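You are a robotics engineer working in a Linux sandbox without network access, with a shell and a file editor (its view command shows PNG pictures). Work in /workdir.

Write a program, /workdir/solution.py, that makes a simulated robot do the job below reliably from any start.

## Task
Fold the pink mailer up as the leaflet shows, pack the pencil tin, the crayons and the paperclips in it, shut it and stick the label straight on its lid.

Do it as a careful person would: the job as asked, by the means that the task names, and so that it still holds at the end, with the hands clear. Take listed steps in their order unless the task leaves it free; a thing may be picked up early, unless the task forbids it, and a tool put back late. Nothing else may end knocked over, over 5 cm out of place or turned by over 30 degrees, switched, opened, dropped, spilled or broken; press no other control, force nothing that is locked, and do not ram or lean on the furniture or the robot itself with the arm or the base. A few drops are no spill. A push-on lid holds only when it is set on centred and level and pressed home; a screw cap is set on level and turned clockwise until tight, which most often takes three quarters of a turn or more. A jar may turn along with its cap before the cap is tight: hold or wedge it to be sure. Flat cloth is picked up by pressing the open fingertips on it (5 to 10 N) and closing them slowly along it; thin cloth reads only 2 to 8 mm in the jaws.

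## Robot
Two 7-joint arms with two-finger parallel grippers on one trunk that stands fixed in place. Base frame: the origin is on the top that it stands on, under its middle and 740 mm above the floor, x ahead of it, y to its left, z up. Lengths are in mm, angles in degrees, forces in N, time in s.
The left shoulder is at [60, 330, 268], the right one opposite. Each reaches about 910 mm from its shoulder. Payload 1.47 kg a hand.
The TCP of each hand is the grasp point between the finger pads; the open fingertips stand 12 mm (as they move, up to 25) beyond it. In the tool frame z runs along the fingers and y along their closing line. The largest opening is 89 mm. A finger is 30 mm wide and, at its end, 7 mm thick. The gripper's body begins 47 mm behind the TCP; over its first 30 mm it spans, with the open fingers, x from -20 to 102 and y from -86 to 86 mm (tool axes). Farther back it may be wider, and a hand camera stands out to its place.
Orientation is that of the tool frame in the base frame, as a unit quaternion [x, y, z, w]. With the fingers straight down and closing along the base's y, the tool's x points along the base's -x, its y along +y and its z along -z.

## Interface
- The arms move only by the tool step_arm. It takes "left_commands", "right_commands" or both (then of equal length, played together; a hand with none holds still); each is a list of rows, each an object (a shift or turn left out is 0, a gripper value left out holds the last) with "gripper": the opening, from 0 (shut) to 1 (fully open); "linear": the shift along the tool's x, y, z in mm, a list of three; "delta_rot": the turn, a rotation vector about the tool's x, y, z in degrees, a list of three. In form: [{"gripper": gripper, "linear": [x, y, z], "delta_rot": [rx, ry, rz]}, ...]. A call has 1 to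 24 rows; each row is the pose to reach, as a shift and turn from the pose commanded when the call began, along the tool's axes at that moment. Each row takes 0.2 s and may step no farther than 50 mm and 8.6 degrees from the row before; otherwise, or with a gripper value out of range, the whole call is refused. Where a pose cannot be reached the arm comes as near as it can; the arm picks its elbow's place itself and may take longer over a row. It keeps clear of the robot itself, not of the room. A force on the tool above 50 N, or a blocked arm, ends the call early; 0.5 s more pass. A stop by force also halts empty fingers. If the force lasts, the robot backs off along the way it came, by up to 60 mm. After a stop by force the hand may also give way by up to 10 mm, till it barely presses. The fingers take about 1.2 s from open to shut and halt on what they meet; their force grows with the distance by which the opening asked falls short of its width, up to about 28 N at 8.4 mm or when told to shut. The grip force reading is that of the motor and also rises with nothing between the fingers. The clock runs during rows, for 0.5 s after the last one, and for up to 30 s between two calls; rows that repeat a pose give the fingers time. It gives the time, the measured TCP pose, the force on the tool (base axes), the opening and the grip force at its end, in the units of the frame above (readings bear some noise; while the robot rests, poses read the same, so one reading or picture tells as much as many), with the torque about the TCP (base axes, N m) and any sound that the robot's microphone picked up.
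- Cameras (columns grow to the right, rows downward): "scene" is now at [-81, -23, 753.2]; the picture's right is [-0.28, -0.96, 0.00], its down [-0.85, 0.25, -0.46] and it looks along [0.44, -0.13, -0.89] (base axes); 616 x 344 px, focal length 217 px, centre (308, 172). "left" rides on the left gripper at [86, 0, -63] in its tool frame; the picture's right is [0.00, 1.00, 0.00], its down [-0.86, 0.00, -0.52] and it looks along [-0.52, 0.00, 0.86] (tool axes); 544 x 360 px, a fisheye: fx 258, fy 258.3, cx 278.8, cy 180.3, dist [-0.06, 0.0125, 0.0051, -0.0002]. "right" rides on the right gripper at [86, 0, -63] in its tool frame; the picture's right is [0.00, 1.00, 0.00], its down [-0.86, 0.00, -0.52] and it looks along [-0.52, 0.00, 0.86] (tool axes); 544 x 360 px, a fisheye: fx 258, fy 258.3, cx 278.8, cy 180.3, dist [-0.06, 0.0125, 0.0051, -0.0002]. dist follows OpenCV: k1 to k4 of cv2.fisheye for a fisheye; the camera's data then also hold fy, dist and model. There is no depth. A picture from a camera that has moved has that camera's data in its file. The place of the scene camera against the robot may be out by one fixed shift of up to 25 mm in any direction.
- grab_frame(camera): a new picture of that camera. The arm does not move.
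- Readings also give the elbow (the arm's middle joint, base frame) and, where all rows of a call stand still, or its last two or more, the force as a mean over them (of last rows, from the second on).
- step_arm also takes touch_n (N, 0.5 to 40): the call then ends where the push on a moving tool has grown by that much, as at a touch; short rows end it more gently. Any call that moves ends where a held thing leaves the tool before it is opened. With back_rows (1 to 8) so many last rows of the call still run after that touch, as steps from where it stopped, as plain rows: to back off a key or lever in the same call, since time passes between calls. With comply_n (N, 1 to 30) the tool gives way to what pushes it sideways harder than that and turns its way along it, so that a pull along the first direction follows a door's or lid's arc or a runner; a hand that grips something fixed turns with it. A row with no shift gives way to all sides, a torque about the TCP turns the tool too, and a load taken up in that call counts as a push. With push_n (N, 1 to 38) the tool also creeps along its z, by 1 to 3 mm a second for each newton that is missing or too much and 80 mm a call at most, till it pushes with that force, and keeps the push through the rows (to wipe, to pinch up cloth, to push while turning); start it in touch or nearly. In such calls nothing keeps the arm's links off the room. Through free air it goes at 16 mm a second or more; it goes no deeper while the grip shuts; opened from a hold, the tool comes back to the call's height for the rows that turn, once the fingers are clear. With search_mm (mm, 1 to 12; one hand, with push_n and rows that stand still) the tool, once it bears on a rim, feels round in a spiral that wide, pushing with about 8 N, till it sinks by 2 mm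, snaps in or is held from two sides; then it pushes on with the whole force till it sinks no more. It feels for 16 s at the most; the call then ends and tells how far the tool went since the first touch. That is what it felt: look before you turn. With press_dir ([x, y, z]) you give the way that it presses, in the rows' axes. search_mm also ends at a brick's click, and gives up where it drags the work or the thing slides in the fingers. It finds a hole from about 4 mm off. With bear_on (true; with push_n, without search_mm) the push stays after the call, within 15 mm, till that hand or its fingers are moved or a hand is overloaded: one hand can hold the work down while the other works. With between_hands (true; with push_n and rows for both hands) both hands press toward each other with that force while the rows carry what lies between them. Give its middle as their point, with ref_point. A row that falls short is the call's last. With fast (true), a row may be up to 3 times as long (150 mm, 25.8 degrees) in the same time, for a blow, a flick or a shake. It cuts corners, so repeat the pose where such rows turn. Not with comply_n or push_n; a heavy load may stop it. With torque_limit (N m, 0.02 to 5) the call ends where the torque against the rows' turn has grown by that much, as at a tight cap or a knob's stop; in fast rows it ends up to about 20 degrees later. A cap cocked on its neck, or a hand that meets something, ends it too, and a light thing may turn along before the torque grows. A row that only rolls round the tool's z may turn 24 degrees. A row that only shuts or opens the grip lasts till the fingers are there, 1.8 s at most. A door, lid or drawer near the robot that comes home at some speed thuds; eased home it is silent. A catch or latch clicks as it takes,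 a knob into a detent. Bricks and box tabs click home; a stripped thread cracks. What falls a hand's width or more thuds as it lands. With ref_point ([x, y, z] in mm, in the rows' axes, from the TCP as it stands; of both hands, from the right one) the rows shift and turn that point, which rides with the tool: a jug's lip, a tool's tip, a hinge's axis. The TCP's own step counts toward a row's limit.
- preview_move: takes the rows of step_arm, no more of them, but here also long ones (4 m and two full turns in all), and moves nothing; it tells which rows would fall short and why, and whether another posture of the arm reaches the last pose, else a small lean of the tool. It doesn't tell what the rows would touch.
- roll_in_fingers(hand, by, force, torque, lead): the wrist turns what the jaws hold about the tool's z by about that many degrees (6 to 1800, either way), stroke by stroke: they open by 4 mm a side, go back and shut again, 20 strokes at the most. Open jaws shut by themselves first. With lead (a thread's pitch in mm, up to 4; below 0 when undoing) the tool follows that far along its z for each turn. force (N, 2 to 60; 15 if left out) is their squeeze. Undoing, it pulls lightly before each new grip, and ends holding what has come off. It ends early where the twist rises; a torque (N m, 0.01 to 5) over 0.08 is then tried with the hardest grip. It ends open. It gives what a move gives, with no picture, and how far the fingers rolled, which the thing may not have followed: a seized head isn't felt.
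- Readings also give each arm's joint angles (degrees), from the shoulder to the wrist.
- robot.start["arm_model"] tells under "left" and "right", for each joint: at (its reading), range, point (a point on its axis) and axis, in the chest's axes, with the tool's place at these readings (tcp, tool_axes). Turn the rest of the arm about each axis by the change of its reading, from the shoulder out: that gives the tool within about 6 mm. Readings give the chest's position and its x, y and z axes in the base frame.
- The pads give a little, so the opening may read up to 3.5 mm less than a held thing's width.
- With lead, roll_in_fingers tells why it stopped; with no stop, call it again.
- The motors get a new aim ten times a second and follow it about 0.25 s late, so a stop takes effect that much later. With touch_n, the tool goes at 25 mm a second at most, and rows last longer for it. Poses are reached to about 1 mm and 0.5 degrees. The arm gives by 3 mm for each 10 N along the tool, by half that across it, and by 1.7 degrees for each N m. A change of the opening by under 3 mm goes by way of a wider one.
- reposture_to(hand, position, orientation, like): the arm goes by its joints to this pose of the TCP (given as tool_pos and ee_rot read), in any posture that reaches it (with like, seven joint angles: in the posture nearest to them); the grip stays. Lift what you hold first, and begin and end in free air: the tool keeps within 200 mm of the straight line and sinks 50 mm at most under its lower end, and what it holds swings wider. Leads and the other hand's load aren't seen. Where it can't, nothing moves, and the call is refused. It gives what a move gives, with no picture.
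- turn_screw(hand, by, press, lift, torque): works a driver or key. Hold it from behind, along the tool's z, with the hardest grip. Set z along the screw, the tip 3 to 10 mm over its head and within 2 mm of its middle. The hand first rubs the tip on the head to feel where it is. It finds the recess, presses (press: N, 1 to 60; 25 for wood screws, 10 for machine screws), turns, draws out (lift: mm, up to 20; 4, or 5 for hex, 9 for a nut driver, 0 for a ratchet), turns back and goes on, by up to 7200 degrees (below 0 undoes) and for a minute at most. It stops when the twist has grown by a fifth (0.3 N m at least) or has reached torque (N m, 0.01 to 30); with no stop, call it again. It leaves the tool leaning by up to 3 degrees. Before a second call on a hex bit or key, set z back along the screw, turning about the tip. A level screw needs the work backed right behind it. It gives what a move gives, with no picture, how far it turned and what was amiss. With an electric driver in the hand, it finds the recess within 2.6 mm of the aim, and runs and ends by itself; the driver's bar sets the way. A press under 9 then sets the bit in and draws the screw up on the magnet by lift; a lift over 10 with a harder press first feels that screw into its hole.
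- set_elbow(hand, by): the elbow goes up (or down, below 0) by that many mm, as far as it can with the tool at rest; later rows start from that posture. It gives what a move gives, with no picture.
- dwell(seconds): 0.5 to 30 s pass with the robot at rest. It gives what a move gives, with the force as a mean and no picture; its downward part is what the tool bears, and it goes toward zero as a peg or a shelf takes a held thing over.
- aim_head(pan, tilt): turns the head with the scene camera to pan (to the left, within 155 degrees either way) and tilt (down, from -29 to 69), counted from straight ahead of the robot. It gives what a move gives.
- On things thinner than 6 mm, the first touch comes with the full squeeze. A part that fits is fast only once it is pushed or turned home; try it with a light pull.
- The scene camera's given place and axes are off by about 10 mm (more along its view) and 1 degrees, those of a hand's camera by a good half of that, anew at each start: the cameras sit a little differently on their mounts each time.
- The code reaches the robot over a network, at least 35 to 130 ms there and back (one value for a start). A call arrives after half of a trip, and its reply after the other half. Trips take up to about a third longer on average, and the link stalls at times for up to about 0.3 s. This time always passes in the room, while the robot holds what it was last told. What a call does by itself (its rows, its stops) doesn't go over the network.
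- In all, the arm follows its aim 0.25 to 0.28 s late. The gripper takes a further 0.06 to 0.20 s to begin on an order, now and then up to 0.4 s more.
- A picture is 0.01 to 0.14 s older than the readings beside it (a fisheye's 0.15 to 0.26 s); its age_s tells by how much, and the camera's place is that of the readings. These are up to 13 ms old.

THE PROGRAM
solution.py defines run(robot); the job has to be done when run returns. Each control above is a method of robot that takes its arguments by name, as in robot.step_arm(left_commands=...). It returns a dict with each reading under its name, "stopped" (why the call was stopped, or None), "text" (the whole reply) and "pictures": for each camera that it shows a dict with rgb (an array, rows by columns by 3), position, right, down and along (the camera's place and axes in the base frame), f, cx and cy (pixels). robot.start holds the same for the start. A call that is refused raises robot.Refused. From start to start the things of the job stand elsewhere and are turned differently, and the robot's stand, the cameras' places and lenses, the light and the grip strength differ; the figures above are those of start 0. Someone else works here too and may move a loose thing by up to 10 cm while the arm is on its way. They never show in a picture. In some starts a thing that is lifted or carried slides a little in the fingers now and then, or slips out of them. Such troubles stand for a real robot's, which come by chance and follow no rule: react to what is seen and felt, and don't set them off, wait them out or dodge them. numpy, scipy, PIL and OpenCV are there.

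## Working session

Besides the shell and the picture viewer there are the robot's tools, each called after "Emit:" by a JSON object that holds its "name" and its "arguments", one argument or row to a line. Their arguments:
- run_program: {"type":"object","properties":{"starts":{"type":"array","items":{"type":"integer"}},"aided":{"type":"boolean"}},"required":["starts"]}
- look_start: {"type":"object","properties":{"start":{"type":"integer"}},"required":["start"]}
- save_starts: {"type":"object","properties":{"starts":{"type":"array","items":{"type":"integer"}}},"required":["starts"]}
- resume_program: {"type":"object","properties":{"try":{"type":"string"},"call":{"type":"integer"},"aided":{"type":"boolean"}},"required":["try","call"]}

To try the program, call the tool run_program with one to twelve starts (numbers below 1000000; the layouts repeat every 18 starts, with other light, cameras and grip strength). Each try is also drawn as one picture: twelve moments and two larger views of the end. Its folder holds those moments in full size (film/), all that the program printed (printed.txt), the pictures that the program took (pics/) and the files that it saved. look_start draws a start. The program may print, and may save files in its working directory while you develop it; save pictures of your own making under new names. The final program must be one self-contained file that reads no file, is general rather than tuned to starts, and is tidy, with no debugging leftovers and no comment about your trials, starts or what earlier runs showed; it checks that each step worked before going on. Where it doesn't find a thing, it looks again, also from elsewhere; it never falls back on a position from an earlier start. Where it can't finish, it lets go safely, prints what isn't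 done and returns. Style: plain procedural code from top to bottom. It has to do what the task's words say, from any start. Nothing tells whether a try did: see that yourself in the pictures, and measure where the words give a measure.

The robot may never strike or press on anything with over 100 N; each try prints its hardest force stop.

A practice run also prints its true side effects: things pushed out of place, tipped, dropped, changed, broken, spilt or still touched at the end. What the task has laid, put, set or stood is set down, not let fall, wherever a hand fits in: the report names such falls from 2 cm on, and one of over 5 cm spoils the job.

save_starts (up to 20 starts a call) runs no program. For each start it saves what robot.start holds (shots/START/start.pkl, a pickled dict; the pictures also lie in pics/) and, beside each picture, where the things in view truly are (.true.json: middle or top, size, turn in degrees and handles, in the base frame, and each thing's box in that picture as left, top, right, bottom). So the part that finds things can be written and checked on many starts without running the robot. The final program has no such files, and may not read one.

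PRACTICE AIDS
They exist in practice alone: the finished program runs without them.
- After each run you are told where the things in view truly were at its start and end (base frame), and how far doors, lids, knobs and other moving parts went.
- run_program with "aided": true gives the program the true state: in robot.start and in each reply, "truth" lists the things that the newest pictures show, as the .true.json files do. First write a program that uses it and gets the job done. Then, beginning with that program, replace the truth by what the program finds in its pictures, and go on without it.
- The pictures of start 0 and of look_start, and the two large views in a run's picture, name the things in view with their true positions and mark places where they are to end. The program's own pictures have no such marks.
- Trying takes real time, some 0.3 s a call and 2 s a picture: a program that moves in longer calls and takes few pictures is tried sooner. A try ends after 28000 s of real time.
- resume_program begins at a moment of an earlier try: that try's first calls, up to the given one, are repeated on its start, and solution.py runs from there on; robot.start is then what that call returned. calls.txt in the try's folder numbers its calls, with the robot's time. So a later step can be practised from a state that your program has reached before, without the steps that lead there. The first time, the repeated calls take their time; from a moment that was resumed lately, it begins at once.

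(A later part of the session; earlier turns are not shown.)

View /workdir/pics/a.png

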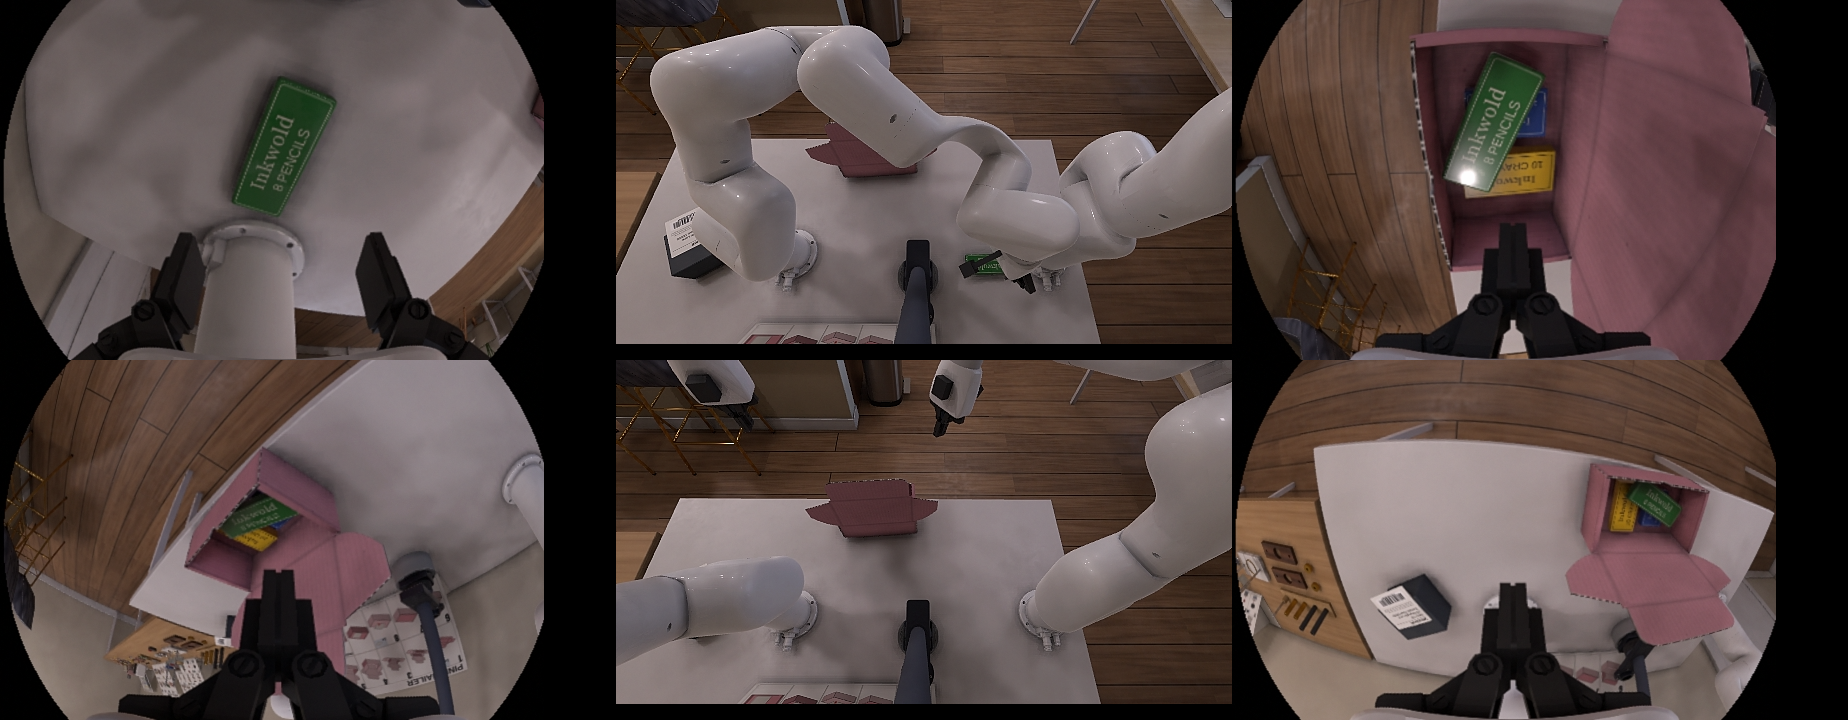

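```bash
cd /workdir && cat dev/mkres.py dev/xr.py dev/x8.py; sed -n 1,160p dev/job.py
```

```text
"""python dev/mkres.py run n 'body' -> dev/xr.py (resume with the saved state of hook n)"""
import sys,pickle
EV,ST=pickle.load(open('/workdir/runs/'+sys.argv[1]+'/ev.pkl','rb'))
open('/workdir/dev/xr.py','w').write('\nRESUME=%r\ndef resumed():\n    %s\n'%(ST[int(sys.argv[2])],sys.argv[3]))

RESUME=b'\x80\x04\x95\xd7\x11\x00\x00\x00\x00\x00\x00}\x94(\x8c\x05model\x94}\x94(\x8c\x04left\x94}\x94(\x8c\x02at\x94]\x94(G\xc05!G\xae\x14z\xe1G\xc0!#\xd7\n=p\xa4G@ k\x85\x1e\xb8Q\xecG@^e\xc2\x8f\\(\xf6G?\xf5G\xae\x14z\xe1HG@P\xb9\x99\x99\x99\x99\x9aG@d\xcf\n=p\xa3\xd7e\x8c\x05range\x94]\x94(]\x94(G\xc0e\xe0\x00\x00\x00\x00\x00G@e\xe0\x00\x00\x00\x00\x00e]\x94(G\xc0]\x00\x00\x00\x00\x00\x00G@]\x80\x00\x00\x00\x00\x00e]\x94(G\xc0e\xe0\x00\x00\x00\x00\x00G@e\xe0\x00\x00\x00\x00\x00e]\x94(G\xc0\x08\x00\x00\x00\x00\x00\x00G@f\xa0\x00\x00\x00\x00\x00e]\x94(G\xc0e\xe0\x00\x00\x00\x00\x00G@e\xe0\x00\x00\x00\x00\x00e]\x94(G\xc0W\xc0\x00\x00\x00\x00\x00G@f@\x00\x00\x00\x00\x00e]\x94(G\xc0e\xe0\x00\x00\x00\x00\x00G@e\xe0\x00\x00\x00\x00\x00ee\x8c\x05point\x94]\x94(]\x94(G@N\x00\x00\x00\x00\x00\x00G@t\xa0\x00\x00\x00\x00\x00G\x00\x00\x00\x00\x00\x00\x00\x00e]\x94(G@N\x00\x00\x00\x00\x00\x00G@t\xa0\x00\x00\x00\x00\x00G\x00\x00\x00\x00\x00\x00\x00\x00e]\x94(G@3L\xcc\xcc\xcc\xcc\xcdG@s\xa4\xcc\xcc\xcc\xcc\xcdG@r\x1c\xcc\xcc\xcc\xcc\xcde]\x94(G@Qy\x99\x99\x99\x99\x9aG@t\\\xcc\xcc\xcc\xcc\xcdG@r\x98\x00\x00\x00\x00\x00e]\x94(G@yc33333G@yNfffffG@mL\xcc\xcc\xcc\xcc\xcde]\x94(G@yc33333G@yNfffffG@mL\xcc\xcc\xcc\xcc\xcde]\x94(G@~\x00\x00\x00\x00\x00\x00G@zk33333G@a,\xcc\xcc\xcc\xcc\xcdee\x8c\x04axis\x94]\x94(]\x94(G\x00\x00\x00\x00\x00\x00\x00\x00G\x00\x00\x00\x00\x00\x00\x00\x00G\xbf\xf0\x00\x00\x00\x00\x00\x00e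]\x94(G\xbf\xd7\x10\xcb)^\x9e\x1bG?\xed\xd9\x7fb\xb6\xae}G\x00\x00\x00\x00\x00\x00\x00\x00e]\x94(G?\xc1\xca\xc0\x83\x12n\x98G?\xab~\x90\xff\x97$tG\xbf\xef\xa4?\xe5\xc9\x1d\x15e]\x94(G\xbf\xcc\xd0\x13\xa9*0UG?\xef+\xd3\xc3a\x13@G?\x95\xcf\xaa\xcd\x9e\x83\xe4e]\x94(G\xbf\xec\x9e\x1b\x08\x9a\x02uG\xbf\xcb\x8b\xacq\x0c\xb2\x96G?\xd9\x1bqu\x8e!\x96e]\x94(G\xbf\xcd\xf3\xb6E\xa1\xca\xc1G?\xef\x1cC,\xa5zxG\xbf\x1a6\xe2\xeb\x1cC-e]\x94(G\x00\x00\x00\x00\x00\x00\x00\x00G?\x1a6\xe2\xeb\x1cC-G?\xf0\x00\x00\x00\x00\x00\x00ee\x8c\x06slides\x94]\x94(\x89\x89\x89\x89\x89\x89\x89e\x8c\x03tcp\x94]\x94(G@~\x00\x00\x00\x00\x00\x00G@zi\x99\x99\x99\x99\x9aG\xc0(\xcc\xcc\xcc\xcc\xcc\xcde\x8c\ttool_axes\x94]\x94(]\x94(G\xbf\xf0\x00\x00\x00\x00\x00\x00G\x00\x00\x00\x00\x00\x00\x00\x00G\x00\x00\x00\x00\x00\x00\x00\x00e]\x94(G\x00\x00\x00\x00\x00\x00\x00\x00G?\xf0\x00\x00\x00\x00\x00\x00G\xbf\x1a6\xe2\xeb\x1cC-e]\x94(G\x00\x00\x00\x00\x00\x00\x00\x00G\xbf\x1a6\xe2\xeb\x1cC-G\xbf\xf0\x00\x00\x00\x00\x00\x00eeu\x8c\x05right\x94}\x94(h\x05]\x94(G@<\xae\x14z\xe1G\xaeG@%z\xe1G\xae\x14{G@)z\xe1G\xae\x14{G@Y7\n=p\xa3\xd7G\xc0\x04(\xf5\xc2\x8f\\)G@Q+\x85\x1e\xb8Q\xecG\xc0a;\xd7\n=p\xa4eh\x07]\x94(]\x94(G\xc0e\xe0\x00\x00\x00\x00\x00G@e\xe0\x00\x00\x00\x00\x00e]\x94(G\xc0]\x00\x00\x00\x00\x00\x00G@]\x80\x00\x00\x00\x00\x00e]\x94(G\xc0e\xe0\x00\x00\x00\x00\x00G@e\xe0\x00\x00\x00\x00\x00e]\x94(G\xc0\x08\x00\x00\x00\x00\x00\x00G@f\xa0\x00\x00\x00\x00\x00e]\x94(G\xc0e\xe0\x00\x00\x00\x00\x00G@e\xe0\x00\x00\x00\x00\x00e]\x94(G\xc0W\xc0\x00\x00\x00\x00\x00G@f@\x00\x00\x00\x00\x00e]\x94(G\xc0e\xe0\x00\x00\x00\x00\x00G@e\xe0\x00\x00\x00\x00\x00eeh\x10]\x94(]\x94(G@N\x00\x00\x00\x00\x00\x00G\xc0t\xa0\x00\x00\x00\x00\x00G\x00\x00\x00\x00\x00\x00\x00\x00e]\x94(G@N\x00\x00\x00\x00\x00\x00G\xc0t\xa0\x00\x00\x00\x00\x00G\x00\x00\x00\x00\x00\x00\x00\x00e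]\x94(G@Z\xf9\x99\x99\x99\x99\x9aG\xc0r\xfc\xcc\xcc\xcc\xcc\xcdG@q\xfefffffe]\x94(G@bP\x00\x00\x00\x00\x00G\xc0p\xd8\x00\x00\x00\x00\x00G@qffffffe]\x94(G@yd\xcc\xcc\xcc\xcc\xcdG\xc0C\x8c\xcc\xcc\xcc\xcc\xcdG@l<\xcc\xcc\xcc\xcc\xcde]\x94(G@yd\xcc\xcc\xcc\xcc\xcdG\xc0C\x8c\xcc\xcc\xcc\xcc\xcdG@l<\xcc\xcc\xcc\xcc\xcde]\x94(G@|\xe9\x99\x99\x99\x99\x9aG@\'\xcc\xcc\xcc\xcc\xcc\xcdG@`\x1c\xcc\xcc\xcc\xcc\xcdeeh\x19]\x94(]\x94(G\x00\x00\x00\x00\x00\x00\x00\x00G\x00\x00\x00\x00\x00\x00\x00\x00G?\xf0\x00\x00\x00\x00\x00\x00e]\x94(G\xbf\xde\xb8Q\xeb\x85\x1e\xb8G?\xec\x12\xd7s\x18\xfcPG\x00\x00\x00\x00\x00\x00\x00\x00e]\x94(G?\xc4\xeaJ\x8c\x15L\x98G?\xb6\xe2\xeb\x1cC,\xa5G?\xefp\xa3\xd7\n=qe]\x94(G\xbf\xe5\x0f\xf9rGE9G?\xe8\r\xed(\x8c\xe7\x04G?\xa5\x0b\x0f\'\xbb/\xece]\x94(G?\xe6\x1b\xdaQ\x19\xce\x07G?\xe3\xff.H\xe8\xa7\x1eG\xbf\xd7E8\xef4\xd6\xa1e]\x94(G\xbf\xe5w1\x8f\xc5\x04\x81G?\xe7\xbc\x01\xa3n.\xb2G?\x1a6\xe2\xeb\x1cC-e]\x94(G\x00\x00\x00\x00\x00\x00\x00\x00G\x00\x00\x00\x00\x00\x00\x00\x00G\xbf\xf0\x00\x00\x00\x00\x00\x00eeh"]\x94(\x89\x89\x89\x89\x89\x89\x89eh$]\x94(G@|\xe9\x99\x99\x99\x99\x9aG@\'\xcc\xcc\xcc\xcc\xcc\xcdG\xc04\xe6fffffeh&]\x94(]\x94(G\xbf\xf0\x00\x00\x00\x00\x00\x00G\x00\x00\x00\x00\x00\x00\x00\x00G\x00\x00\x00\x00\x00\x00\x00\x00e]\x94(G\x00\x00\x00\x00\x00\x00\x00\x00G?\xf0\x00\x00\x00\x00\x00\x00G\x00\x00\x00\x00\x00\x00\x00\x00e]\x94(G\x00\x00\x00\x00\x00\x00\x00\x00G\x00\x00\x00\x00\x00\x00\x00\x00G\xbf\xf0\x00\x00\x00\x00\x00\x00eeuu\x8c\x05chest\x94\x8c\x16numpy._core.multiarray\x94\x8c\x0c_reconstruct\x94\x93\x94\x8c\x05numpy\x94\x8c\x07ndarray\x94\x93\x94K\x00\x85\x94C\x01b\x94\x87\x94R\x94(K\x01K\x03\x85\x94hP\x8c\x05dtype\x94\x93\x94\x8c\x02f8\x94\x89\x88\x87\x94R\x94(K\x03\x8c\x01<\x94NNNJ\xff\xff\xff\xffJ\xff\xff\xff\xffK\x00t\x94b\x89C\x18\x00\x00\x00\x00\x00\x00\x00\x80\x00\x00\x00\x00\x00\x00\x00\x80\x00\x00\x00\x00\x00\xc0p@\x94t\x94b\x8c\x03aim\x94}\x94(\x8c\x04left\x94hOhRK\x00\x85\x94hT\x87\x94R\x94(K\x01K\x04K\x04\x86\x94h\\\x89C\x80\xc4\x9cr+z3\xe1?\xea\x84\x8aZV?\xea?\xd4\x17\xc5D\xf0\n\xc9\xbf\xda\xdf#oS!{@\xa3\xd7\x0f\x98\x1c\xaa\xe8?\xc9VI$\x15N\xe2\xbf*]\x19$L\xf4\xd1\xbf#\x0b\x0e\xe1\x82\xb5m@\xf5\x0b\x8at\xa8\xe3\xd5\xbf\x13\x8b\x9b\xcf\xf0E\x89\xbc\x1b-RB\xf6\x11\xee\xbf\xf1\x96\x16\x0b\xbblp@\x00\x00\x00\x00\x00\x00\x00\x00\x00\x00\x00\x00\x00\x00\x00\x00\x00\x00\x00\x00\x00\x00\x00\x00\x00\x00\x00\x00\x00\x00\xf0?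\x94t\x94b\x8c\x05right\x94hOhRK\x00\x85\x94hT\x87\x94R\x94(K\x01K\x04K\x04\x86\x94h\\\x89C\x80\x8e\xfbMZ\xb3\x9d\xaf?\xc1.\xda#K\xee\xef\xbfxM\xc1q\xbb\x03\x97\xbfQ\t\xa0\xbe:vz@\xf9\xb5\x96\xc3R\x01\xee\xbfw\xfd\\q\x91\xd2\xb0\xbf\x98\x8e\xe1\xcb\x8b\xd7\xd5? \n\xc3 \xd2\xb0\xf9?\xf4\x0b\x8at\xa8\xe3\xd5\xbf\x00\x00\x00\x00\x00\x00\x00\x00\x1b-RB\xf6\x11\xee\xbf.\\\xfe<\x9c@Q@\x00\x00\x00\x00\x00\x00\x00\x00\x00\x00\x00\x00\x00\x00\x00\x00\x00\x00\x00\x00\x00\x00\x00\x00\x00\x00\x00\x00\x00\x00\xf0?\x94t\x94bu\x8c\x07opening\x94}\x94(hcG\x00\x00\x00\x00\x00\x00\x00\x00hjK\x00u\x8c\x05casts\x94}\x94(\x8c\x05scene\x94hOhRK\x00\x85\x94hT\x87\x94R\x94(K\x01K\x03\x85\x94hY\x8c\x02f4\x94\x89\x88\x87\x94R\x94(K\x03h]NNNJ\xff\xff\xff\xffJ\xff\xff\xff\xffK\x00t\x94b\x89C\x0c[\xc1\x88?\x00\x00\x80?\x03\xe8~?\x94t\x94bhchOhRK\x00\x85\x94hT\x87\x94R\x94(K\x01K\x03\x85\x94h|\x89C\x0c \x9c\x8b?\x00\x00\x80?\xc5\x10y?\x94t\x94bhjhOhRK\x00\x85\x94hT\x87\x94R\x94(K\x01K\x03\x85\x94h|\x89C\x0c\x92#\x8e?\x00\x00\x80?.\x9du?\x94t\x94bu\x8c\x06mounts\x94}\x94(huhOhRK\x00\x85\x94hT\x87\x94R\x94(K\x01K\x06\x85\x94h\\\x89C0?\x82\xe8;\xb4\xd5\'\xc0B?\xc7t$%&@\xea\x8c\xecf\x12<\xf0?\xac[~7\x19\x10\xdd\xbf\xa1"^\xe1\x1f\x11\xd9\xbf\xf5\xaa\xf5\x8c\xaeW\xf0?\x94t\x94bhchOhRK\x00\x85\x94hT\x87\x94R\x94(K\x01K\x06\x85\x94h\\\x89C0\x91\x9c\xd7\r<%\xb9\xbf\x19\x94(\t\x7f\x87\x11\xc0"\x0b\n8\x18Q.\xc0@\xf6\xc3\x8f%\xf8\xa1?\r\n\xc0\xcd\x9a\xdf\xd4?\xc3%z\xfa\x9dd\x9a?\x94t\x94bhjhOhRK\x00\x85\x94hT\x87\x94R\x94(K\x01K\x06\x85\x94h\\\x89C0/+=\x04\xae\xba\x9b?\xda\x18C\x8d\xc2S\x00@^\x83\xdc\xc7s\xf9(@\xe1&/I\xcb\xbb\xd9\xbfQ\x9d\xf2^z\x97\xcb\xbfL\xd2\xc0\x93\x95\xbb\xdc\xbf\x94t\x94bu\x8c\x06mailer\x94hOhRK\x00\x85\x94hT\x87\x94R\x94(K\x01K\x04K\x04\x86\x94h\\\x89C\x80\xe4\xa3_\xd5\xd1\xdc\xb0\xbf\xd1\xd8\xac\x825\xee\xef\xbf\x00\x00\x00\x00\x00\x00\x00\x00\x05\x91pn\xe38v@\xd1\xd8\xac\x825\xee\xef?\xe4\xa3_\xd5\xd1\xdc\xb0\xbf\x00\x00\x00\x00\x00\x00\x00\x00\xcf\x1e\xe7\xac\xf87J@\x00\x00\x00\x00\x00\x00\x00\x00\x00\x00\x00\x00\x00\x00\x00\x00\x00\x00\x00\x00\x00\x00\xf0?\x00\x00\x00\x00\x00\x00\x00\x00\x00\x00\x00\x00\x00\x00\x00\x00\x00\x00\x00\x00\x00\x00\x00\x00\x00\x00\x00\x00\x00\x00\x00\x00\x00\x00\x00\x00\x00\x00\xf0?\x94t\x94b\x8c\x05folds\x94}\x94(\x8c\x05front\x94hM\x8c\x06scalar\x94\x93\x94h\\C\x08\xfe\x83\xf7\xfc\xab\x8bU@\x94\x86\x94R\x94\x8c\x04back\x94h\xabh\\C\x08\xfda\x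85[\x8f=V@\x94\x86\x94R\x94\x8c\x03lid\x94h\xabh\\C\x08\xb45\xd0\xfcjB\xd1?\x94\x86\x94R\x94\x8c\x08back ear\x94K\x01\x86\x94KZh\xb7J\xff\xff\xff\xff\x86\x94KZ\x8c\tfront ear\x94J\xff\xff\xff\xff\x86\x94KZh\xbaK\x01\x86\x94KZ\x8c\x05outer\x94K\x01\x86\x94KZ\x8c\x05ridge\x94K\x01\x86\x94KZ\x8c\x05inner\x94K\x01\x86\x94KZh\xbdJ\xff\xff\xff\xff\x86\x94KZh\xbfJ\xff\xff\xff\xff\x86\x94KZh\xc1J\xff\xff\xff\xff\x86\x94KZ\x8c\x04tuck\x94h\xabh\\C\x08\x04V\xb7>\xe5\x9fQ@\x94\x86\x94R\x94\x8c\x04wing\x94J\xff\xff\xff\xff\x86\x94h\xabh\\C\x08\x0c)>\xc8\xa8nX@\x94\x86\x94R\x94h\xcaK\x01\x86\x94h\xabh\\C\x08\x9dO/\x01\xea\xf9W@\x94\x86\x94R\x94u\x8c\x06locked\x94\x8f\x94(h\xc1K\x01\x86\x94h\xc1J\xff\xff\xff\xff\x86\x94h\xb7J\xff\xff\xff\xff\x86\x94h\xb7K\x01\x86\x94h\xbfJ\xff\xff\xff\xff\x86\x94h\xbfK\x01\x86\x94h\xbaJ\xff\xff\xff\xff\x86\x94h\xbaK\x01\x86\x94h\xbdJ\xff\xff\xff\xff\x86\x94h\xbdK\x01\x86\x94\x90\x8c\x06places\x94}\x94(\x8c\x07crayons\x94hOhRK\x00\x85\x94hT\x87\x94R\x94(K\x01K\x04K\x04\x86\x94h\\\x89C\x80\x16\x83Z\xaa\xb7Q\xec\xbf\xdd\xa7\xd4g\x03\xcd\xdd\xbf\x00\x00\x00\x00\x00\x00\x00\x00*\xa3\xb5\xd2\xbb\xaft@\xdd\xa7\xd4g\x03\xcd\xdd?\x16\x83Z\xaa\xb7Q\xec\xbf\x00\x00\x00\x00\x00\x00\x00\x00\xcbK\\V\x05Mi\xc0\x00\x00\x00\x00\x00\x00\x00\x00\x00\x00\x00\x00\x00\x00\x00\x00\x00\x00\x00\x00\x00\x00\xf0?\x00\x00\x00\x00\x00\x00\x00\x00\x00\x00\x00\x00\x00\x00\x00\x00\x00\x00\x00\x00\x00\x00\x00\x00\x00\x00\x00\x00\x00\x00\x00\x00\x00\x00\x00\x00\x00\x00\xf0?\x94t\x94b\x8c\npaperclips\x94hOhRK\x00\x85\x94hT\x87\x94R\x94(K\x01K\x04K\x04\x86\x94h\\\x89C\x80\xa8\xd0\n\xdal%\xee?\n\xda>\xa8\x87w\xd5\xbf\x00\x00\x00\x00\x00\x00\x00\x00\xb7\x8d3X\x8acn@\n\xda>\xa8\x87w\xd5?\xa8\xd0\n\xdal%\xee?\x00\x00\x00\x00\x00\x00\x00\x00\x10\x98/v\x8c6r\xc0\x00\x00\x00\x00\x00\x00\x00\x00\x00\x00\x00\x00\x00\x00\x00\x00\x00\x00\x00\x00\x00\x00\xf0?\x00\x00\x00\x00\x00\x00\x00\x00\x00\x00\x00\x00\x00\x00\x00\x00\x00\x00\x00\x00\x00\x00\x00\x00\x00\x00\x00\x00\x00\x00\x00\x00\x00\x00\x00\x00\x00\x00\xf0?\x94t\x94b\x8c\npencil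 tin\x94hOhRK\x00\x85\x94hT\x87\x94R\x94(K\x01K\x04K\x04\x86\x94h\\\x89C\x80\xac\xcd\xd1\x1bG\xeb\xc2?\x9f\x04\xd5\xf1\x05\xa6\xef\xbf\x00\x00\x00\x00\x00\x00\x00\x00\x02\xcf\xc0\xba\xbf\xefU@\x9f\x04\xd5\xf1\x05\xa6\xef?\xac\xcd\xd1\x1bG\xeb\xc2?\x00\x00\x00\x00\x00\x00\x00\x00A\xa9Q\xf2\xc3\xafU\xc0\x00\x00\x00\x00\x00\x00\x00\x00\x00\x00\x00\x00\x00\x00\x00\x00\x00\x00\x00\x00\x00\x00\xf0?\x00\x00\x00\x00\x00\x00\x00\x00\x00\x00\x00\x00\x00\x00\x00\x00\x00\x00\x00\x00\x00\x00\x00\x00\x00\x00\x00\x00\x00\x00\x00\x00\x00\x00\x00\x00\x00\x00\xf0?\x94t\x94b\x8c\x05label\x94hOhRK\x00\x85\x94hT\x87\x94R\x94(K\x01K\x04K\x04\x86\x94h\\\x89C\x80\x18\xb9\x1dEsj\xd8?\x1fZ\xdd_p\x94\xed\xbf\x00\x00\x00\x00\x00\x00\x00\x00\xc6:\xe4XB^b@\x1fZ\xdd_p\x94\xed?\x18\xb9\x1dEsj\xd8?\x00\x00\x00\x00\x00\x00\x00\x00+\xf19|\x91\xca\x80@\x00\x00\x00\x00\x00\x00\x00\x00\x00\x00\x00\x00\x00\x00\x00\x00\x00\x00\x00\x00\x00\x00\xf0?\x00\x00\x00\x00\x00\x00\x00\x00\x00\x00\x00\x00\x00\x00\x00\x00\x00\x00\x00\x00\x00\x00\x00\x00\x00\x00\x00\x00\x00\x00\x00\x00\x00\x00\x00\x00\x00\x00\xf0?\x94t\x94bu\x8c\x06blocks\x94}\x94h\xf6hOhRK\x00\x85\x94hT\x87\x94R\x94(K\x01K\x04K\x04\x86\x94h\\\x89C\x80\x18\xb9\x1dEsj\xd8?\x1fZ\xdd_p\x94\xed\xbf\x00\x00\x00\x00\x00\x00\x00\x00\x1d\x02n\xb2\xbe\xff_@\x1fZ\xdd_p\x94\xed?\x18\xb9\x1dEsj\xd8?\x00\x00\x00\x00\x00\x00\x00\x00U\r\x9bC"\t\x81@\x00\x00\x00\x00\x00\x00\x00\x00\x00\x00\x00\x00\x00\x00\x00\x00\x00\x00\x00\x00\x00\x00\xf0?\x00\x00\x00\x00\x00\xc0B@\x00\x00\x00\x00\x00\x00\x00\x00\x00\x00\x00\x00\x00\x00\x00\x00\x00\x00\x00\x00\x00\x00\x00\x00\x00\x00\x00\x00\x00\x00\xf0?\x94t\x94bhOhRK\x00\x85\x94hT\x87\x94R\x94(K\x01K\x03\x85\x94h\\\x89C\x18\x00\x00\x00\x00\x00\xc0M@\x00\x00\x00\x00\x00\xa0Q@\x00\x00\x00\x00\x00\xc0B@\x94t\x94bK\x00\x87\x94s\x8c\x05tried\x94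]\x94\x8c\x07bearing\x94}\x94\x8c\x06clicks\x94K\x04\x8c\x05table\x94hOhRK\x00\x85\x94hT\x87\x94R\x94(K\x01K\x0cK\x03\x86\x94h\\\x89B \x01\x00\x00y\x07\xaaa\xd7\xfc\xef?\xa4\x06\xd0V\xf8n\x9c\xbfU\xb3C\xa2\x8b\x1b{\xc0\x00\x00\x00\x00\x00\x00\xf0\xbf\x00\x00\x00\x00\x00\x00\x00\x00\x00\x00\x00\x00\x00@o\xc0\x00\x0b\xbf\x1c\x9cv\xc3\xbf\xe0q\xb6\xae\xbd\xa0\xef?t\xfeI\x8a\xab\xe8\x88\xc0\x00\x00\x00\x00\x00\x00\xf0?\x00\x00\x00\x00\x00\x00\x00\x80\x00\x00\x00\x00\x00\xa0z\xc0\xc6W\x8f\x8e\xdc\xff\xef?v/)\xe1D\xd0w?\xe7\xa0#\x98S\xa7z\xc0\xcc;\x7ff\x9e\xa0\xe6?\xcc;\x7ff\x9e\xa0\xe6?\xfe\xdb\x1c\x14\xa8K\x8a\xc0\x00\x00\x00\x00\x00\x00\x00\x80\x00\x00\x00\x00\x00\x00\xf0\xbf\x00\x00\x00\x00\x00\x80\x80\xc0\xe2p\ts\xadg\xc3?\xb8\x96\x82{P\xa1\xef\xbf\x01\\\xb3Dvp~\xc0\x00\x00\x00\x00\x00\x00\x00\x00\x00\x00\x00\x00\x00\x00\xf0?\x00\x00\x00\x00\x00@\x88\xc00m9\xc3\xe8\x1d~?\x03\x04mO\xc7\xff\xef?\xe8\x91\xe8\xadk8\x88\xc0\x00\x00\x00\x00\x00\x00\x00\x00\x00\x00\x00\x00\x00\x00\xf0?\x00\x00\x00\x00\x00 \x88\xc0\x00\x00\x00\x00\x00\x00\x00\x00\x00\x00\x00\x00\x00\x00\xf0\xbf\x00\x00\x00\x00\x00\xc0z\xc0\x94t\x94bu.'
def resumed():
    side=1; hold_ridge(side); leave_front_wall(-side); st.mailer=st.mailer@pose(-9*V); lower_lid(-side); press_lid_home(-side)

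DONE=set(); KIND=[0]
_lot=look_over_table
def look_over_table():
    _lot(); KIND[0]=KINDS[min(KINDS,key=lambda k:np.linalg.norm(st.places['label'][:2,3]-k))]; P('KIND',KIND)
_take=take
def take(name,plan):
    if KIND[0]=='slide' and not plan.aside and name not in DONE:
        DONE.add(name); by={'crayons':-22,'paperclips':14,'pencil tin':40}[name]; P('FAULT slide',by)
        plan=SimpleNamespace(**dict(vars(plan),grasp=pose(by*unit(plan.grasp[:3,0]*(1,0,0)))@plan.grasp))
    _take(name,plan)
_sd=set_down
def set_down(hand,goal,leeway):
    name=[n for n in GOODS if n not in st.blocks][-1]
    if KIND[0]=='inside' and leeway<50 and name not in DONE:
        DONE.add(name); move(hand,[offset((goal,0),{'crayons':(15,-4,95),'paperclips':(-20,0,110),'pencil tin':(25,5,70)}[name])]); grip(hand,60); grip(hand,0); P('FAULT drop inside')
    return _sd(hand,goal,leeway)
_pk=pack
def pack(name):
    if KIND[0]=='stand' :
        plan=plan_grasp(name,0,(st.places[name][None,None,:3,3],np.array([0.]))); h=plan.hand; L,B,H=GOODS[name][1]
        if fetch(name,plan):
            thing=plan.spare@np.linalg.inv(holding(plan.lean)); c=thing[:3,3]; shift(h,150*UP)
            if name=='paperclips': opts=[pose(75*UP)@turn_about(c,thing[:3,0]*a)@plan.spare for a in(62,-62)]
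            else: opts=[pose((L/2+6)*UP)@turn_about(c,thing[:3,1]*-84)@plan.spare]
            g=max(opts,key=lambda g:rate_postures(h,[above((g,0),100),(g,0)])[1][0])
            try:
                travel(h,[above((g,0),120),(g,0)],load=70); move(h,[above((g,0),40)]); move(h,[(g,0)],touch_n=4); grip(h,70); move(h,[(pose(30*UP)@st.aim[h]@pose(-70*UP),70)]); let_up(h,150)
            except Failed as e: P('no stand',e); set_down(h,plan.spare,np.inf)
        find(name,look(h)); st.tried=[]; P('FAULT stand',TR[name]['centre'],TR[name]['tilt'])
    _pk(name)
def stick_label(): pass
KINDS={(126, 480): 'slide', (48, 537): 'inside', (94, 139): 'stand', (23, 141): 'inside', (163, 598): 'stand', (146, 538): 'slide'}


# ---------------------------------------------------------------- finding things

def look(*cameras):
    wait(0.5)
    return [take_picture(camera) for camera in cameras]


def survey(swing=6):
    for hand in sorted(HANDS, key=lambda hand: -abs(tool_pose(hand)[1, 3])):
        park(hand, swing)
    return look('scene', *HANDS)


def locate(views, shape, guesses, turns=(0,), reaches=(8, 5, 3), calibrate=False):
    """The pose of a shape near the first guess at which it fits, and how well it does; that is 0 if there is none."""
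    for guess in guesses:
        fits = [fit_outline(views, lying(shape), guess + (0, 0, turn), (40, 40, 20), reaches, calibrate) for turn in turns]
        numbers, share = max(fits, key=lambda fit: fit[1])
        if share > 0.45:
            return flat_pose(*numbers), share
    return pose(), 0


def locate_goods(name, views):
    """The same for one of the goods. After a fall, it may lie on another one, or stand on its side or its end."""
    colour, size = GOODS[name]
    stances = pose(), pose(20 * UP), pose(size[1] / 2 * UP, spin(90 * U)), pose(size[0] / 2 * UP, spin(90 * V))
    best = pose(), 0
    for stance, trust, turns in zip(stances, (1, 0.75, 0.7, 0.7), ((0,), (0,), (0, -20, 20), (0, 45, 90, 135))):
        if best[1] < trust:
            faces = sorted((carry(stance, face) for face in cuboid(*size)), key=lambda face: -face[:, 2].min())
            place, share = locate(views, {colour: faces}, search(views, [(colour, faces[:1], 1)], faces[0][0, 2], 5, 3), turns)
            if share * trust > max(best[1], 0.42):
                best = place @ stance, share * trust
    return best


def spot(name, views, calibrate=False):
    """Look for the flat mailer, the label on its feeder or one of the goods in some pictures; tell whether it is there."""
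    if name == 'mailer':
        guesses = search(views, [('pink', mailer_faces({}), 1)], 2, 8, 1)
        place, share = locate(views, {'pink': mailer_faces({})}, guesses, reaches=(16, 10, 6, 4, 3), calibrate=calibrate)
        if share:
            st.mailer = place
        return share > 0
    if name == 'label':
        rim = [slab(-59, 59, 52, 91), slab(-59, -52, -25, 52), slab(52, 59, -25, 52)]
        guesses = search(views, [('white', FEEDER['white'], 0.4), ('dark', rim, 0.6)], 75, 5, 6)
        (place, share), corners = locate(views, FEEDER, guesses, (0, 90, 180, 270)), np.vstack(sum(FEEDER.values(), []))
    else:
        (place, share), corners = locate_goods(name, views), np.vstack(cuboid(*GOODS[name][1]))
    if share:
        st.places[name] = place
        st.blocks[name] = place @ pose((corners.max(0) + corners.min(0)) / 2), np.ptp(corners, axis=0) / 2, 0
    return share > 0


def find(name, views, calibrate=False):
    """Find a thing in these pictures, or else in new ones from other places."""
    swings = [55, -25, 6]
    while not spot(name, views, calibrate):
        if not swings:
            raise Failed(f'the {name} could not be found')
        views = survey(swings.pop(0))


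def find_leaflet(views):
    """Note the leaflet if it stands ahead of the robot: its drawings are the spots off the mailer that look pink from all sides."""
    spots = np.mgrid[200:750:6, -700:700:8, 30:200:8].reshape(3, -1).T * 1.0
    votes = np.zeros((2, len(spots)))
    for view in views:
        pixels = project(view, spots)
        blank = cv2.dilate(silhouette(view, [carry(st.mailer, face) for face in mailer_faces({})]), np.ones((9, 9), np.uint8))
        pink = sample(view, 'pink', pixels) - map_coordinates(blank, pixels.T[::-1], order=0)
        votes += np.array([pink > 0.25, pink < 0.25]) & ~hidden(view, spots)
    x, y, z = spots[(votes[0] >= 5) & (votes[1] == 0)].T
    if len(x) > 100:
        foot, middle = np.polyfit(y, x - z / 2, 1), np.percentile(y, (1, 99)).mean()
        stand = flat_pose(np.polyval(foot, middle), middle, heading((1, -foot[0])))
        st.blocks['leaflet'] = stand @ pose(axes=spin(27 * V)) @ pose((15, 0, 148)), (20, 215, 150), 0
        st.blocks['wall behind it'] = stand @ pose(690 * U), (500, 2000, 2000), 0


def leaflet_ahead():
    return 'leaflet' in st.blocks


def look_over_table():
    """Find the table and all things. The flat mailer, seen from all round, shows how the cameras really sit."""
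    note(st.robot.aim_head(pan=0, tilt=65))
    views = survey()
    st.table = find_table(views)
    find('mailer', views, calibrate=True)
    middle = np.array([300, 0.6 * st.mailer[1, 3], 270])
    for hand in HANDS:
        outward = (middle - st.model[hand]['point'][0]) * (1, 1, 0)
        for turn in (-115, 0, 115):
            travel(hand, [(pose(middle, tool_axes(-UP, spin(UP * turn) @ outward)), 0)])
            views += look(hand)
        park(hand)
    find('mailer', views, calibrate=True)
    st.table = find_table(views[:3])
    find_leaflet(views)
    for name in (*GOODS, 'label'):
        find(name, views)


def colour_cover(views, colour, place, faces):
    """How well some faces, at a place, cover a colour in some pictures."""
    return sum(np.sum(silhouette(view, [carry(place, face) for face in faces]) * (view.looks[colour] - 0.35)) for view in views)


def pink_cover(views, place, folds):
    return colour_cover(views, 'pink', place, mailer_faces(folds))


def trace_mailer(views):
    """Roughly where the half-made mailer has got to, as a pose."""
    place = st.mailer
    for step in (50, 50, 25, 25, 12, 12, 6):
        options = [place @ flat_pose(*(np.array(way) - 1) * (step, step, step / 5)) for way in np.ndindex(3, 3, 3)]
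        place = max(options, key=lambda option: pink_cover(views, option, st.folds))
    return place


def see_mailer(side, *gauged):
    """Look at the half-made mailer from one end, and measure its place and its loose creases anew.

    The gauged creases are first sought over their whole range; the least of their angles is given.
    """
    hand, outward = hand_on(side), unit(side * U - 0.8 * V)
    loose = [name for name in st.folds if name not in st.locked]

    def model(numbers):
        return lying({'pink': mailer_faces({**st.folds, **dict(zip(loose, numbers[3:]))})})(numbers[:3])

    for lean, height, lost in ((20, 240, False), (5, 310, True), (12, 280, True)):
        travel(hand, on_mailer(tips_at((side * 175, -85, height), leaning(outward, lean, outward))))
        views, folds = look(hand, 'scene', OTHER[hand]), dict(st.folds)
        place = trace_mailer(views[:2]) if lost else st.mailer
        for name in gauged:
            folds[name] = max(range(-28, 125, 4), key=lambda angle:
                              pink_cover(views[:2], place, {**folds, name: angle}) - 3 * abs(angle - st.folds[name]))
        guess = [*place[:2, 3], heading(place[:, 0])] + [folds[name] for name in loose]
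        numbers, share = fit_outline(views, model, guess, [20, 20, 8] + [4] * len(loose), (20,) * lost + (12, 8, 5, 3))
        if share > (0.45 if lost else 0.6):
            st.mailer = flat_pose(*numbers[:3])
            st.folds.update(zip(loose, numbers[3:]))
            return min([st.folds[name] for name in gauged], default=None)
    raise Failed('the mailer does not look as it should')


# ---------------------------------------------------------------- hand poses on the mailer

FRONT, BACK = np.array([0, -64, 1.5]), np.array([0, 64, 1.5])


def on_mailer(*path):
```

```bash
cd /workdir && grep -l -E "thud" runs/*/out.txt | head -30; for f in $(grep -l -E "thud" runs/*/out.txt); do echo == $f; grep -B2 -A4 thud $f | cut -c1-150; done | head -120
```

```text
runs/028_start0/out.txt
runs/053_start18/out.txt
runs/059_start4/out.txt
runs/060_start1/out.txt
runs/060_start5/out.txt
runs/060_start8/out.txt
runs/061_start5/out.txt
runs/071_start21/out.txt
runs/072_start69/out.txt
runs/076_start15/out.txt
runs/077_start106/out.txt
runs/077_start67/out.txt
runs/078_start106/out.txt
runs/078_start67/out.txt
runs/079_start106/out.txt
runs/079_start67/out.txt
runs/088_start132/out.txt
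runs/088_start133/out.txt
== runs/028_start0/out.txt
#59 120s pinch d(-7.2,-14.0,-3.2) F82 B74 L1? -be-1 +be-1 +w8? L[5.0,-6.4,24.1]w0 R[0.8,1.4,29.2]w0
#63 126s ear d(59.2,-108.6,45.8) z-19 tilt25 F78 B67 -be-1 -w1 +be-1 +w7 L[-0.3,-0.4,-0.8]w0 R[-0.2,-0.5,-0.8]w0
  #64 EXTRA {'heard': 'thud, thud'}
#64 128s ear0 d(136.0,-217.0,-28.0) z-640 tilt136 F78? B67? -be-1? -w1? +be-1? +w7? L[0.0,-0.1,0.0]w0 R[0.1,-0.1,-0.5]w0
#65 130s ear4 d(136.0,-216.0,-29.0) z-641 tilt136 F78? B67? -be-1? -w1? +be-1? +w7? L[-0.2,-0.1,-0.3]w0 R[-0.1,0.1,-0.1]w0
#66 132s ear8 d(136.0,-216.0,-29.0) z-641 tilt136 F78? B67? -be-1? -w1? +be-1? +w7? L[0.4,0.0,-0.0]w0 R[0.3,-0.1,0.1]w0
#67 135s held d(136.0,-216.0,-29.0) z-641 tilt136 F78? B67? -be-1? -w1? +be-1? +w7? L[0.1,-0.0,0.0]w0 R[-0.1,-0.2,-0.1]w0
== runs/053_start18/out.txt
#38 left [  6. -23.  51.] 6 -2 [28.0, 74.0] F [-0.  0. -0.] T [-0. -0.  0.] w 15.7 0
  #40 STOP stopped (left hand): the held thing left the tool; the commanded pose is now the measured one
  #42 EXTRA {'heard': 'thud'}
#44 pressed [ 156. -204. -740.] 0 82 [-740.0, -739.0] F [2. 1. 6.] T [ 0.  -0.1 -0. ] w 0.2 0
#45 rub [ 156. -204. -740.] 0 82 [-740.0, -739.0] F [-2.  0.  4.] T [ 0.  0. -0.] w 0.2 0
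#48 end [ 156. -204. -740.] 0 82 [-740.0, -739.0] F [-1. -0. -0.] T [ 0.  0. -0.] w 0.2 0
end 78.9 real 97 cpu 2
== runs/059_start4/out.txt
#126 252s fold_ears -1 d(-0,2,-0.2) -fe87 L[2.4,-3.3,30.6]
#129 258s bear_down right d(-0,2,-0.2)  L[2.5,-4.4,29.9] R[-1.8,4.5,20.2]
  #132 EXTRA {'heard': 'thud, thud'}
#137 278s overbend left NO d(-282,-67,31.6) z-635 tilt133  
Stopped: fell. Not done: folding the mailer, packing it, shutting it, sticking the label on.
end 286 real 359 cpu 21
== runs/060_start1/out.txt
#122 252s fold_ears 1 d(-58,-26,-8.2)  R[-0.7,-1.8,5.8]
#125 257s bear_down left d(-58,-26,-8.1)  L[2.1,3.9,24.1] R[-0.6,-1.1,5.0]
  #127 EXTRA {'heard': 'thud'}
#133 274s overbend right NO d(-302,-302,84.4) z-638 tilt134 B78 -o-8 L[2.4,3.2,30.0]
Stopped: fell. Not done: folding the mailer, packing it, shutting it, sticking the label on.
end 281 real 381 cpu 25
== runs/060_start5/out.txt
#47 88s prise right ok d(-1,1,-0.3) F21 L[2.5,3.7,30.8]
#51 97s raise_front_wall -1 d(-1,1,-0.3) F89 R[-0.8,-0.6,2.8]
  #53 EXTRA {'heard': 'thud'}
#53 103s move_to_workplace -1 d(-1,1,0.0)  R[-0.3,0.8,3.3]
#56 110s bear_down left d(-1,1,0.0)  L[3.0,2.2,17.3] R[-0.4,0.0,3.0]
#58 116s overbend right ok d(-1,44,0.0) z62 tilt71 F19 B71 L[1.9,1.7,22.4] R[0.2,-1.4,-3.3]
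#65 130s overbend right ok d(-3,-1,0.0) F138 B28 -fe-5 +fe-5 R[0.1,0.4,2.3]
== runs/060_start8/out.txt
#150 299s fold_ears 1 d(-56,-28,-7.0)  R[-1.9,-1.0,4.8]
#153 304s bear_down left d(-56,-28,-6.9)  L[3.2,3.5,22.0] R[-0.7,-1.1,5.1]
  #155 EXTRA {'heard': 'thud'}
#161 325s overbend right NO d(99,-498,59.9) z-676 tilt73 F78 B85 -o-12 L[2.9,2.3,30.8]
Stopped: fell. Not done: folding the mailer, packing it, shutting it, sticking the label on.
end 337 real 432 cpu 28
== runs/061_start5/out.txt
#47 83s prise right ok d(-1,0,0.0) F21 L[2.3,2.2,29.1]
#51 91s raise_front_wall -1 d(-2,1,-0.4) F89 R[-0.6,1.0,4.8]
  #53 EXTRA {'heard': 'thud'}
#53 98s move_to_workplace -1 d(-1,2,-0.4)  R[-0.5,3.0,7.1]
#58 111s overbend right d(-1,44,-0.2) z62 tilt70 F20 B70 L[2.2,1.7,22.7] R[1.2,-1.7,-2.3]
#65 125s overbend right d(-4,-1,0.1) F138 B28 -fe-5 +fe-5 R[0.2,0.2,2.9]
  #67 posture left [ 79.   2. -29. 132.  25.  34. 120.] got [60.0, 1.7, -10.6, 131.9, 24.6, 33.5, 120.6]
== runs/071_start21/out.txt
#314 563s plan_grasp crayo left lean12 66 d(0,1,0.1)  
#320 578s spot crayo ok q0.87 e(-0,-1,-1) d(0,1,0.1)  
  #325 EXTRA {'heard': 'thud'}
  #325 STOP stopped (left hand): the held thing left the tool; the commanded pose is now the measured one
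#328 594s spot crayo ok q0.60 e(1,1,-0) d(0,1,0.1)  
#328 594s plan_grasp crayo left lean12 66 d(0,1,0.1)  
#335 603s spot crayo ok q0.95 e(-0,-2,0) d(0,1,0.1)  
== runs/072_start69/out.txt
#137 239s plan_grasp penci left lean12 66 ASIDE448,479 d(-0,-0,-0.1)  
#143 246s spot penci ok q0.92 e(1,-0,0) d(-0,-0,-0.1)  
  #151 EXTRA {'heard': 'thud'}
#155 266s spot penci NO q0.00 d(-0,-0,-0.1)  
#162 273s spot penci NO q0.00 d(-0,-0,0.1)  
#168 280s spot penci NO q0.00 d(-1,-0,-0.1)  
#174 285s spot penci NO q0.00 d(-0,-0,-0.1)  
== runs/076_start15/out.txt
#529 973s plan_grasp penci right lean12 66 d(-0,2,0.3)  
#535 979s spot penci ok q0.87 e(-2,1,-0) d(-0,2,0.3)  
  #539 EXTRA {'heard': 'thud'}
#541 988s spot penci ok q0.87 e(1,-0,-1) d(-0,2,0.3)  
#541 988s plan_grasp penci right lean12 66 d(-0,2,0.3)  
#547 994s spot penci ok q0.88 e(2,-0,-0) d(-0,2,0.3)  
#562 1019s pack penci at[ 9. -9. 28.] yaw0 tilt1 d(1,-1,-0.0)  
== runs/077_start106/out.txt
#336 616s spot crayo ok q0.92 e(0,1,-1) d(1,1,0.3)  
#344 630s slide_in_fingers crayo 0 d(1,1,0.2)  
  #346 EXTRA {'heard': 'thud'}
FAULT drop inside
#352 639s spot crayo ok q0.86 e(-1,0,-0) d(1,1,0.2)  
#352 639s plan_grasp crayo right lean19 80 s4 d(1,1,0.2)  
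#358 647s spot crayo ok q0.52 e(-3,2,-1) d(1,1,0.2)  
--
#378 678s spot paper ok q0.56 e(0,-0,-1) d(-0,-6,-2.5)  
#386 692s slide_in_fingers paper 2 d(-0,-6,-2.5)  
  #388 EXTRA {'heard': 'thud'}
FAULT drop inside
#394 700s spot paper ok q0.70 e(0,-1,1) d(-0,-6,-2.5)  
#394 700s plan_grasp paper right lean19 80 s-36 d(-0,-6,-2.5)  
#400 708s spot paper ok q0.56 e(-1,0,2) d(-0,-6,-2.5)  
== runs/077_start67/out.txt
#346 640s spot paper ok q0.93 e(1,0,0) d(-2,-6,-2.6)  
#354 653s slide_in_fingers paper 4 d(-2,-6,-2.6)  
  #356 EXTRA {'heard': 'thud'}
FAULT drop inside
#362 662s spot paper ok q0.69 e(2,-2,-0) d(-2,-6,-2.6)  
#362 662s plan_grasp paper left lean19 80 s-44 d(-2,-6,-2.6)  
#368 670s spot paper ok q0.56 e(0,0,2) d(-2,-6,-2.6)  
== runs/078_start106/out.txt
#296 527s spot crayo ok q0.95 e(1,-0,-0) d(1,1,0.0)  
#304 540s slide_in_fingers crayo 0 d(1,1,0.0)  
  #306 EXTRA {'heard': 'thud'}
FAULT drop inside
#312 548s spot crayo ok q0.83 e(-0,0,-1) d(1,1,0.0)  
#312 548s plan_grasp crayo right lean12 60 s-11 d(1,1,0.0)  
#318 556s spot crayo ok q0.69 e(-2,1,-0) d(1,1,0.0)  
--
#339 586s spot paper ok q0.54 e(1,-1,0) d(2,-4,-0.6)  
#347 600s slide_in_fingers paper 2 d(2,-4,-0.6)  
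  #349 EXTRA {'heard': 'thud'}
FAULT drop inside
#355 609s spot paper ok q0.70 e(1,-1,-0) d(2,-4,-0.6)  
#355 609s plan_grasp paper right lean12 60 s-32 d(2,-4,-0.6)  
#361 616s spot paper ok q0.69 e(-1,-1,-0) d(2,-4,-0.6)  
== runs/078_start67/out.txt
#304 572s spot crayo ok q0.88 e(-0,0,-1) d(-2,2,0.3)  
#313 588s slide_in_fingers crayo 2 d(-2,2,0.3)  
```

```bash
cd /workdir && python dev/mkres.py 088_start132 331 "name='pencil tin'; plan=plan_grasp(name,0,None); P('hopeless',plan.hopeless); lay(name,plan,8); find(name,look(plan.hand)); P(TR[name])" && ./b core see job dbg xr; grep -B3 -A8 thud runs/088_start133/out.txt | cut -c1-150
```

```text
07:54:44
#344 623s spot penci ok q0.78 e(1,-1,-0) d(-1,-0,-0.3)  
#344 623s plan_grasp penci left lean12 66 s35 d(-1,-0,-0.3)  
#350 636s spot penci ok q0.90 e(-1,-0,-1) d(-1,-0,-0.3)  
  #354 EXTRA {'heard': 'thud'}
  #354 STOP stopped in row 9 (left hand): the held thing left the tool; the commanded pose is now the measured one
#357 647s spot penci ok q0.97 e(-2,-0,-1) d(-1,-0,-0.3)  
#357 647s plan_grasp penci left lean12 66 s35 d(-1,-0,-0.3)  
#363 660s spot penci ok q0.91 e(-1,2,-1) d(-1,-0,-0.3)  
#371 674s slide_in_fingers penci 4 d(-1,-0,-0.3)  
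#378 685s pack penci at[ -7. -11.  28.] yaw0 tilt1 d(-1,-5,0.4)  
  #381 posture right [-31.   1.  -1.  89.  10.  93.  33.] got [-52.3, 1.1, 21.0, 89.2, 9.2, 93.2, 34.2]
#386 696s see_mailer -1 q0.97 <> d(-1,0,-0.3)  
```

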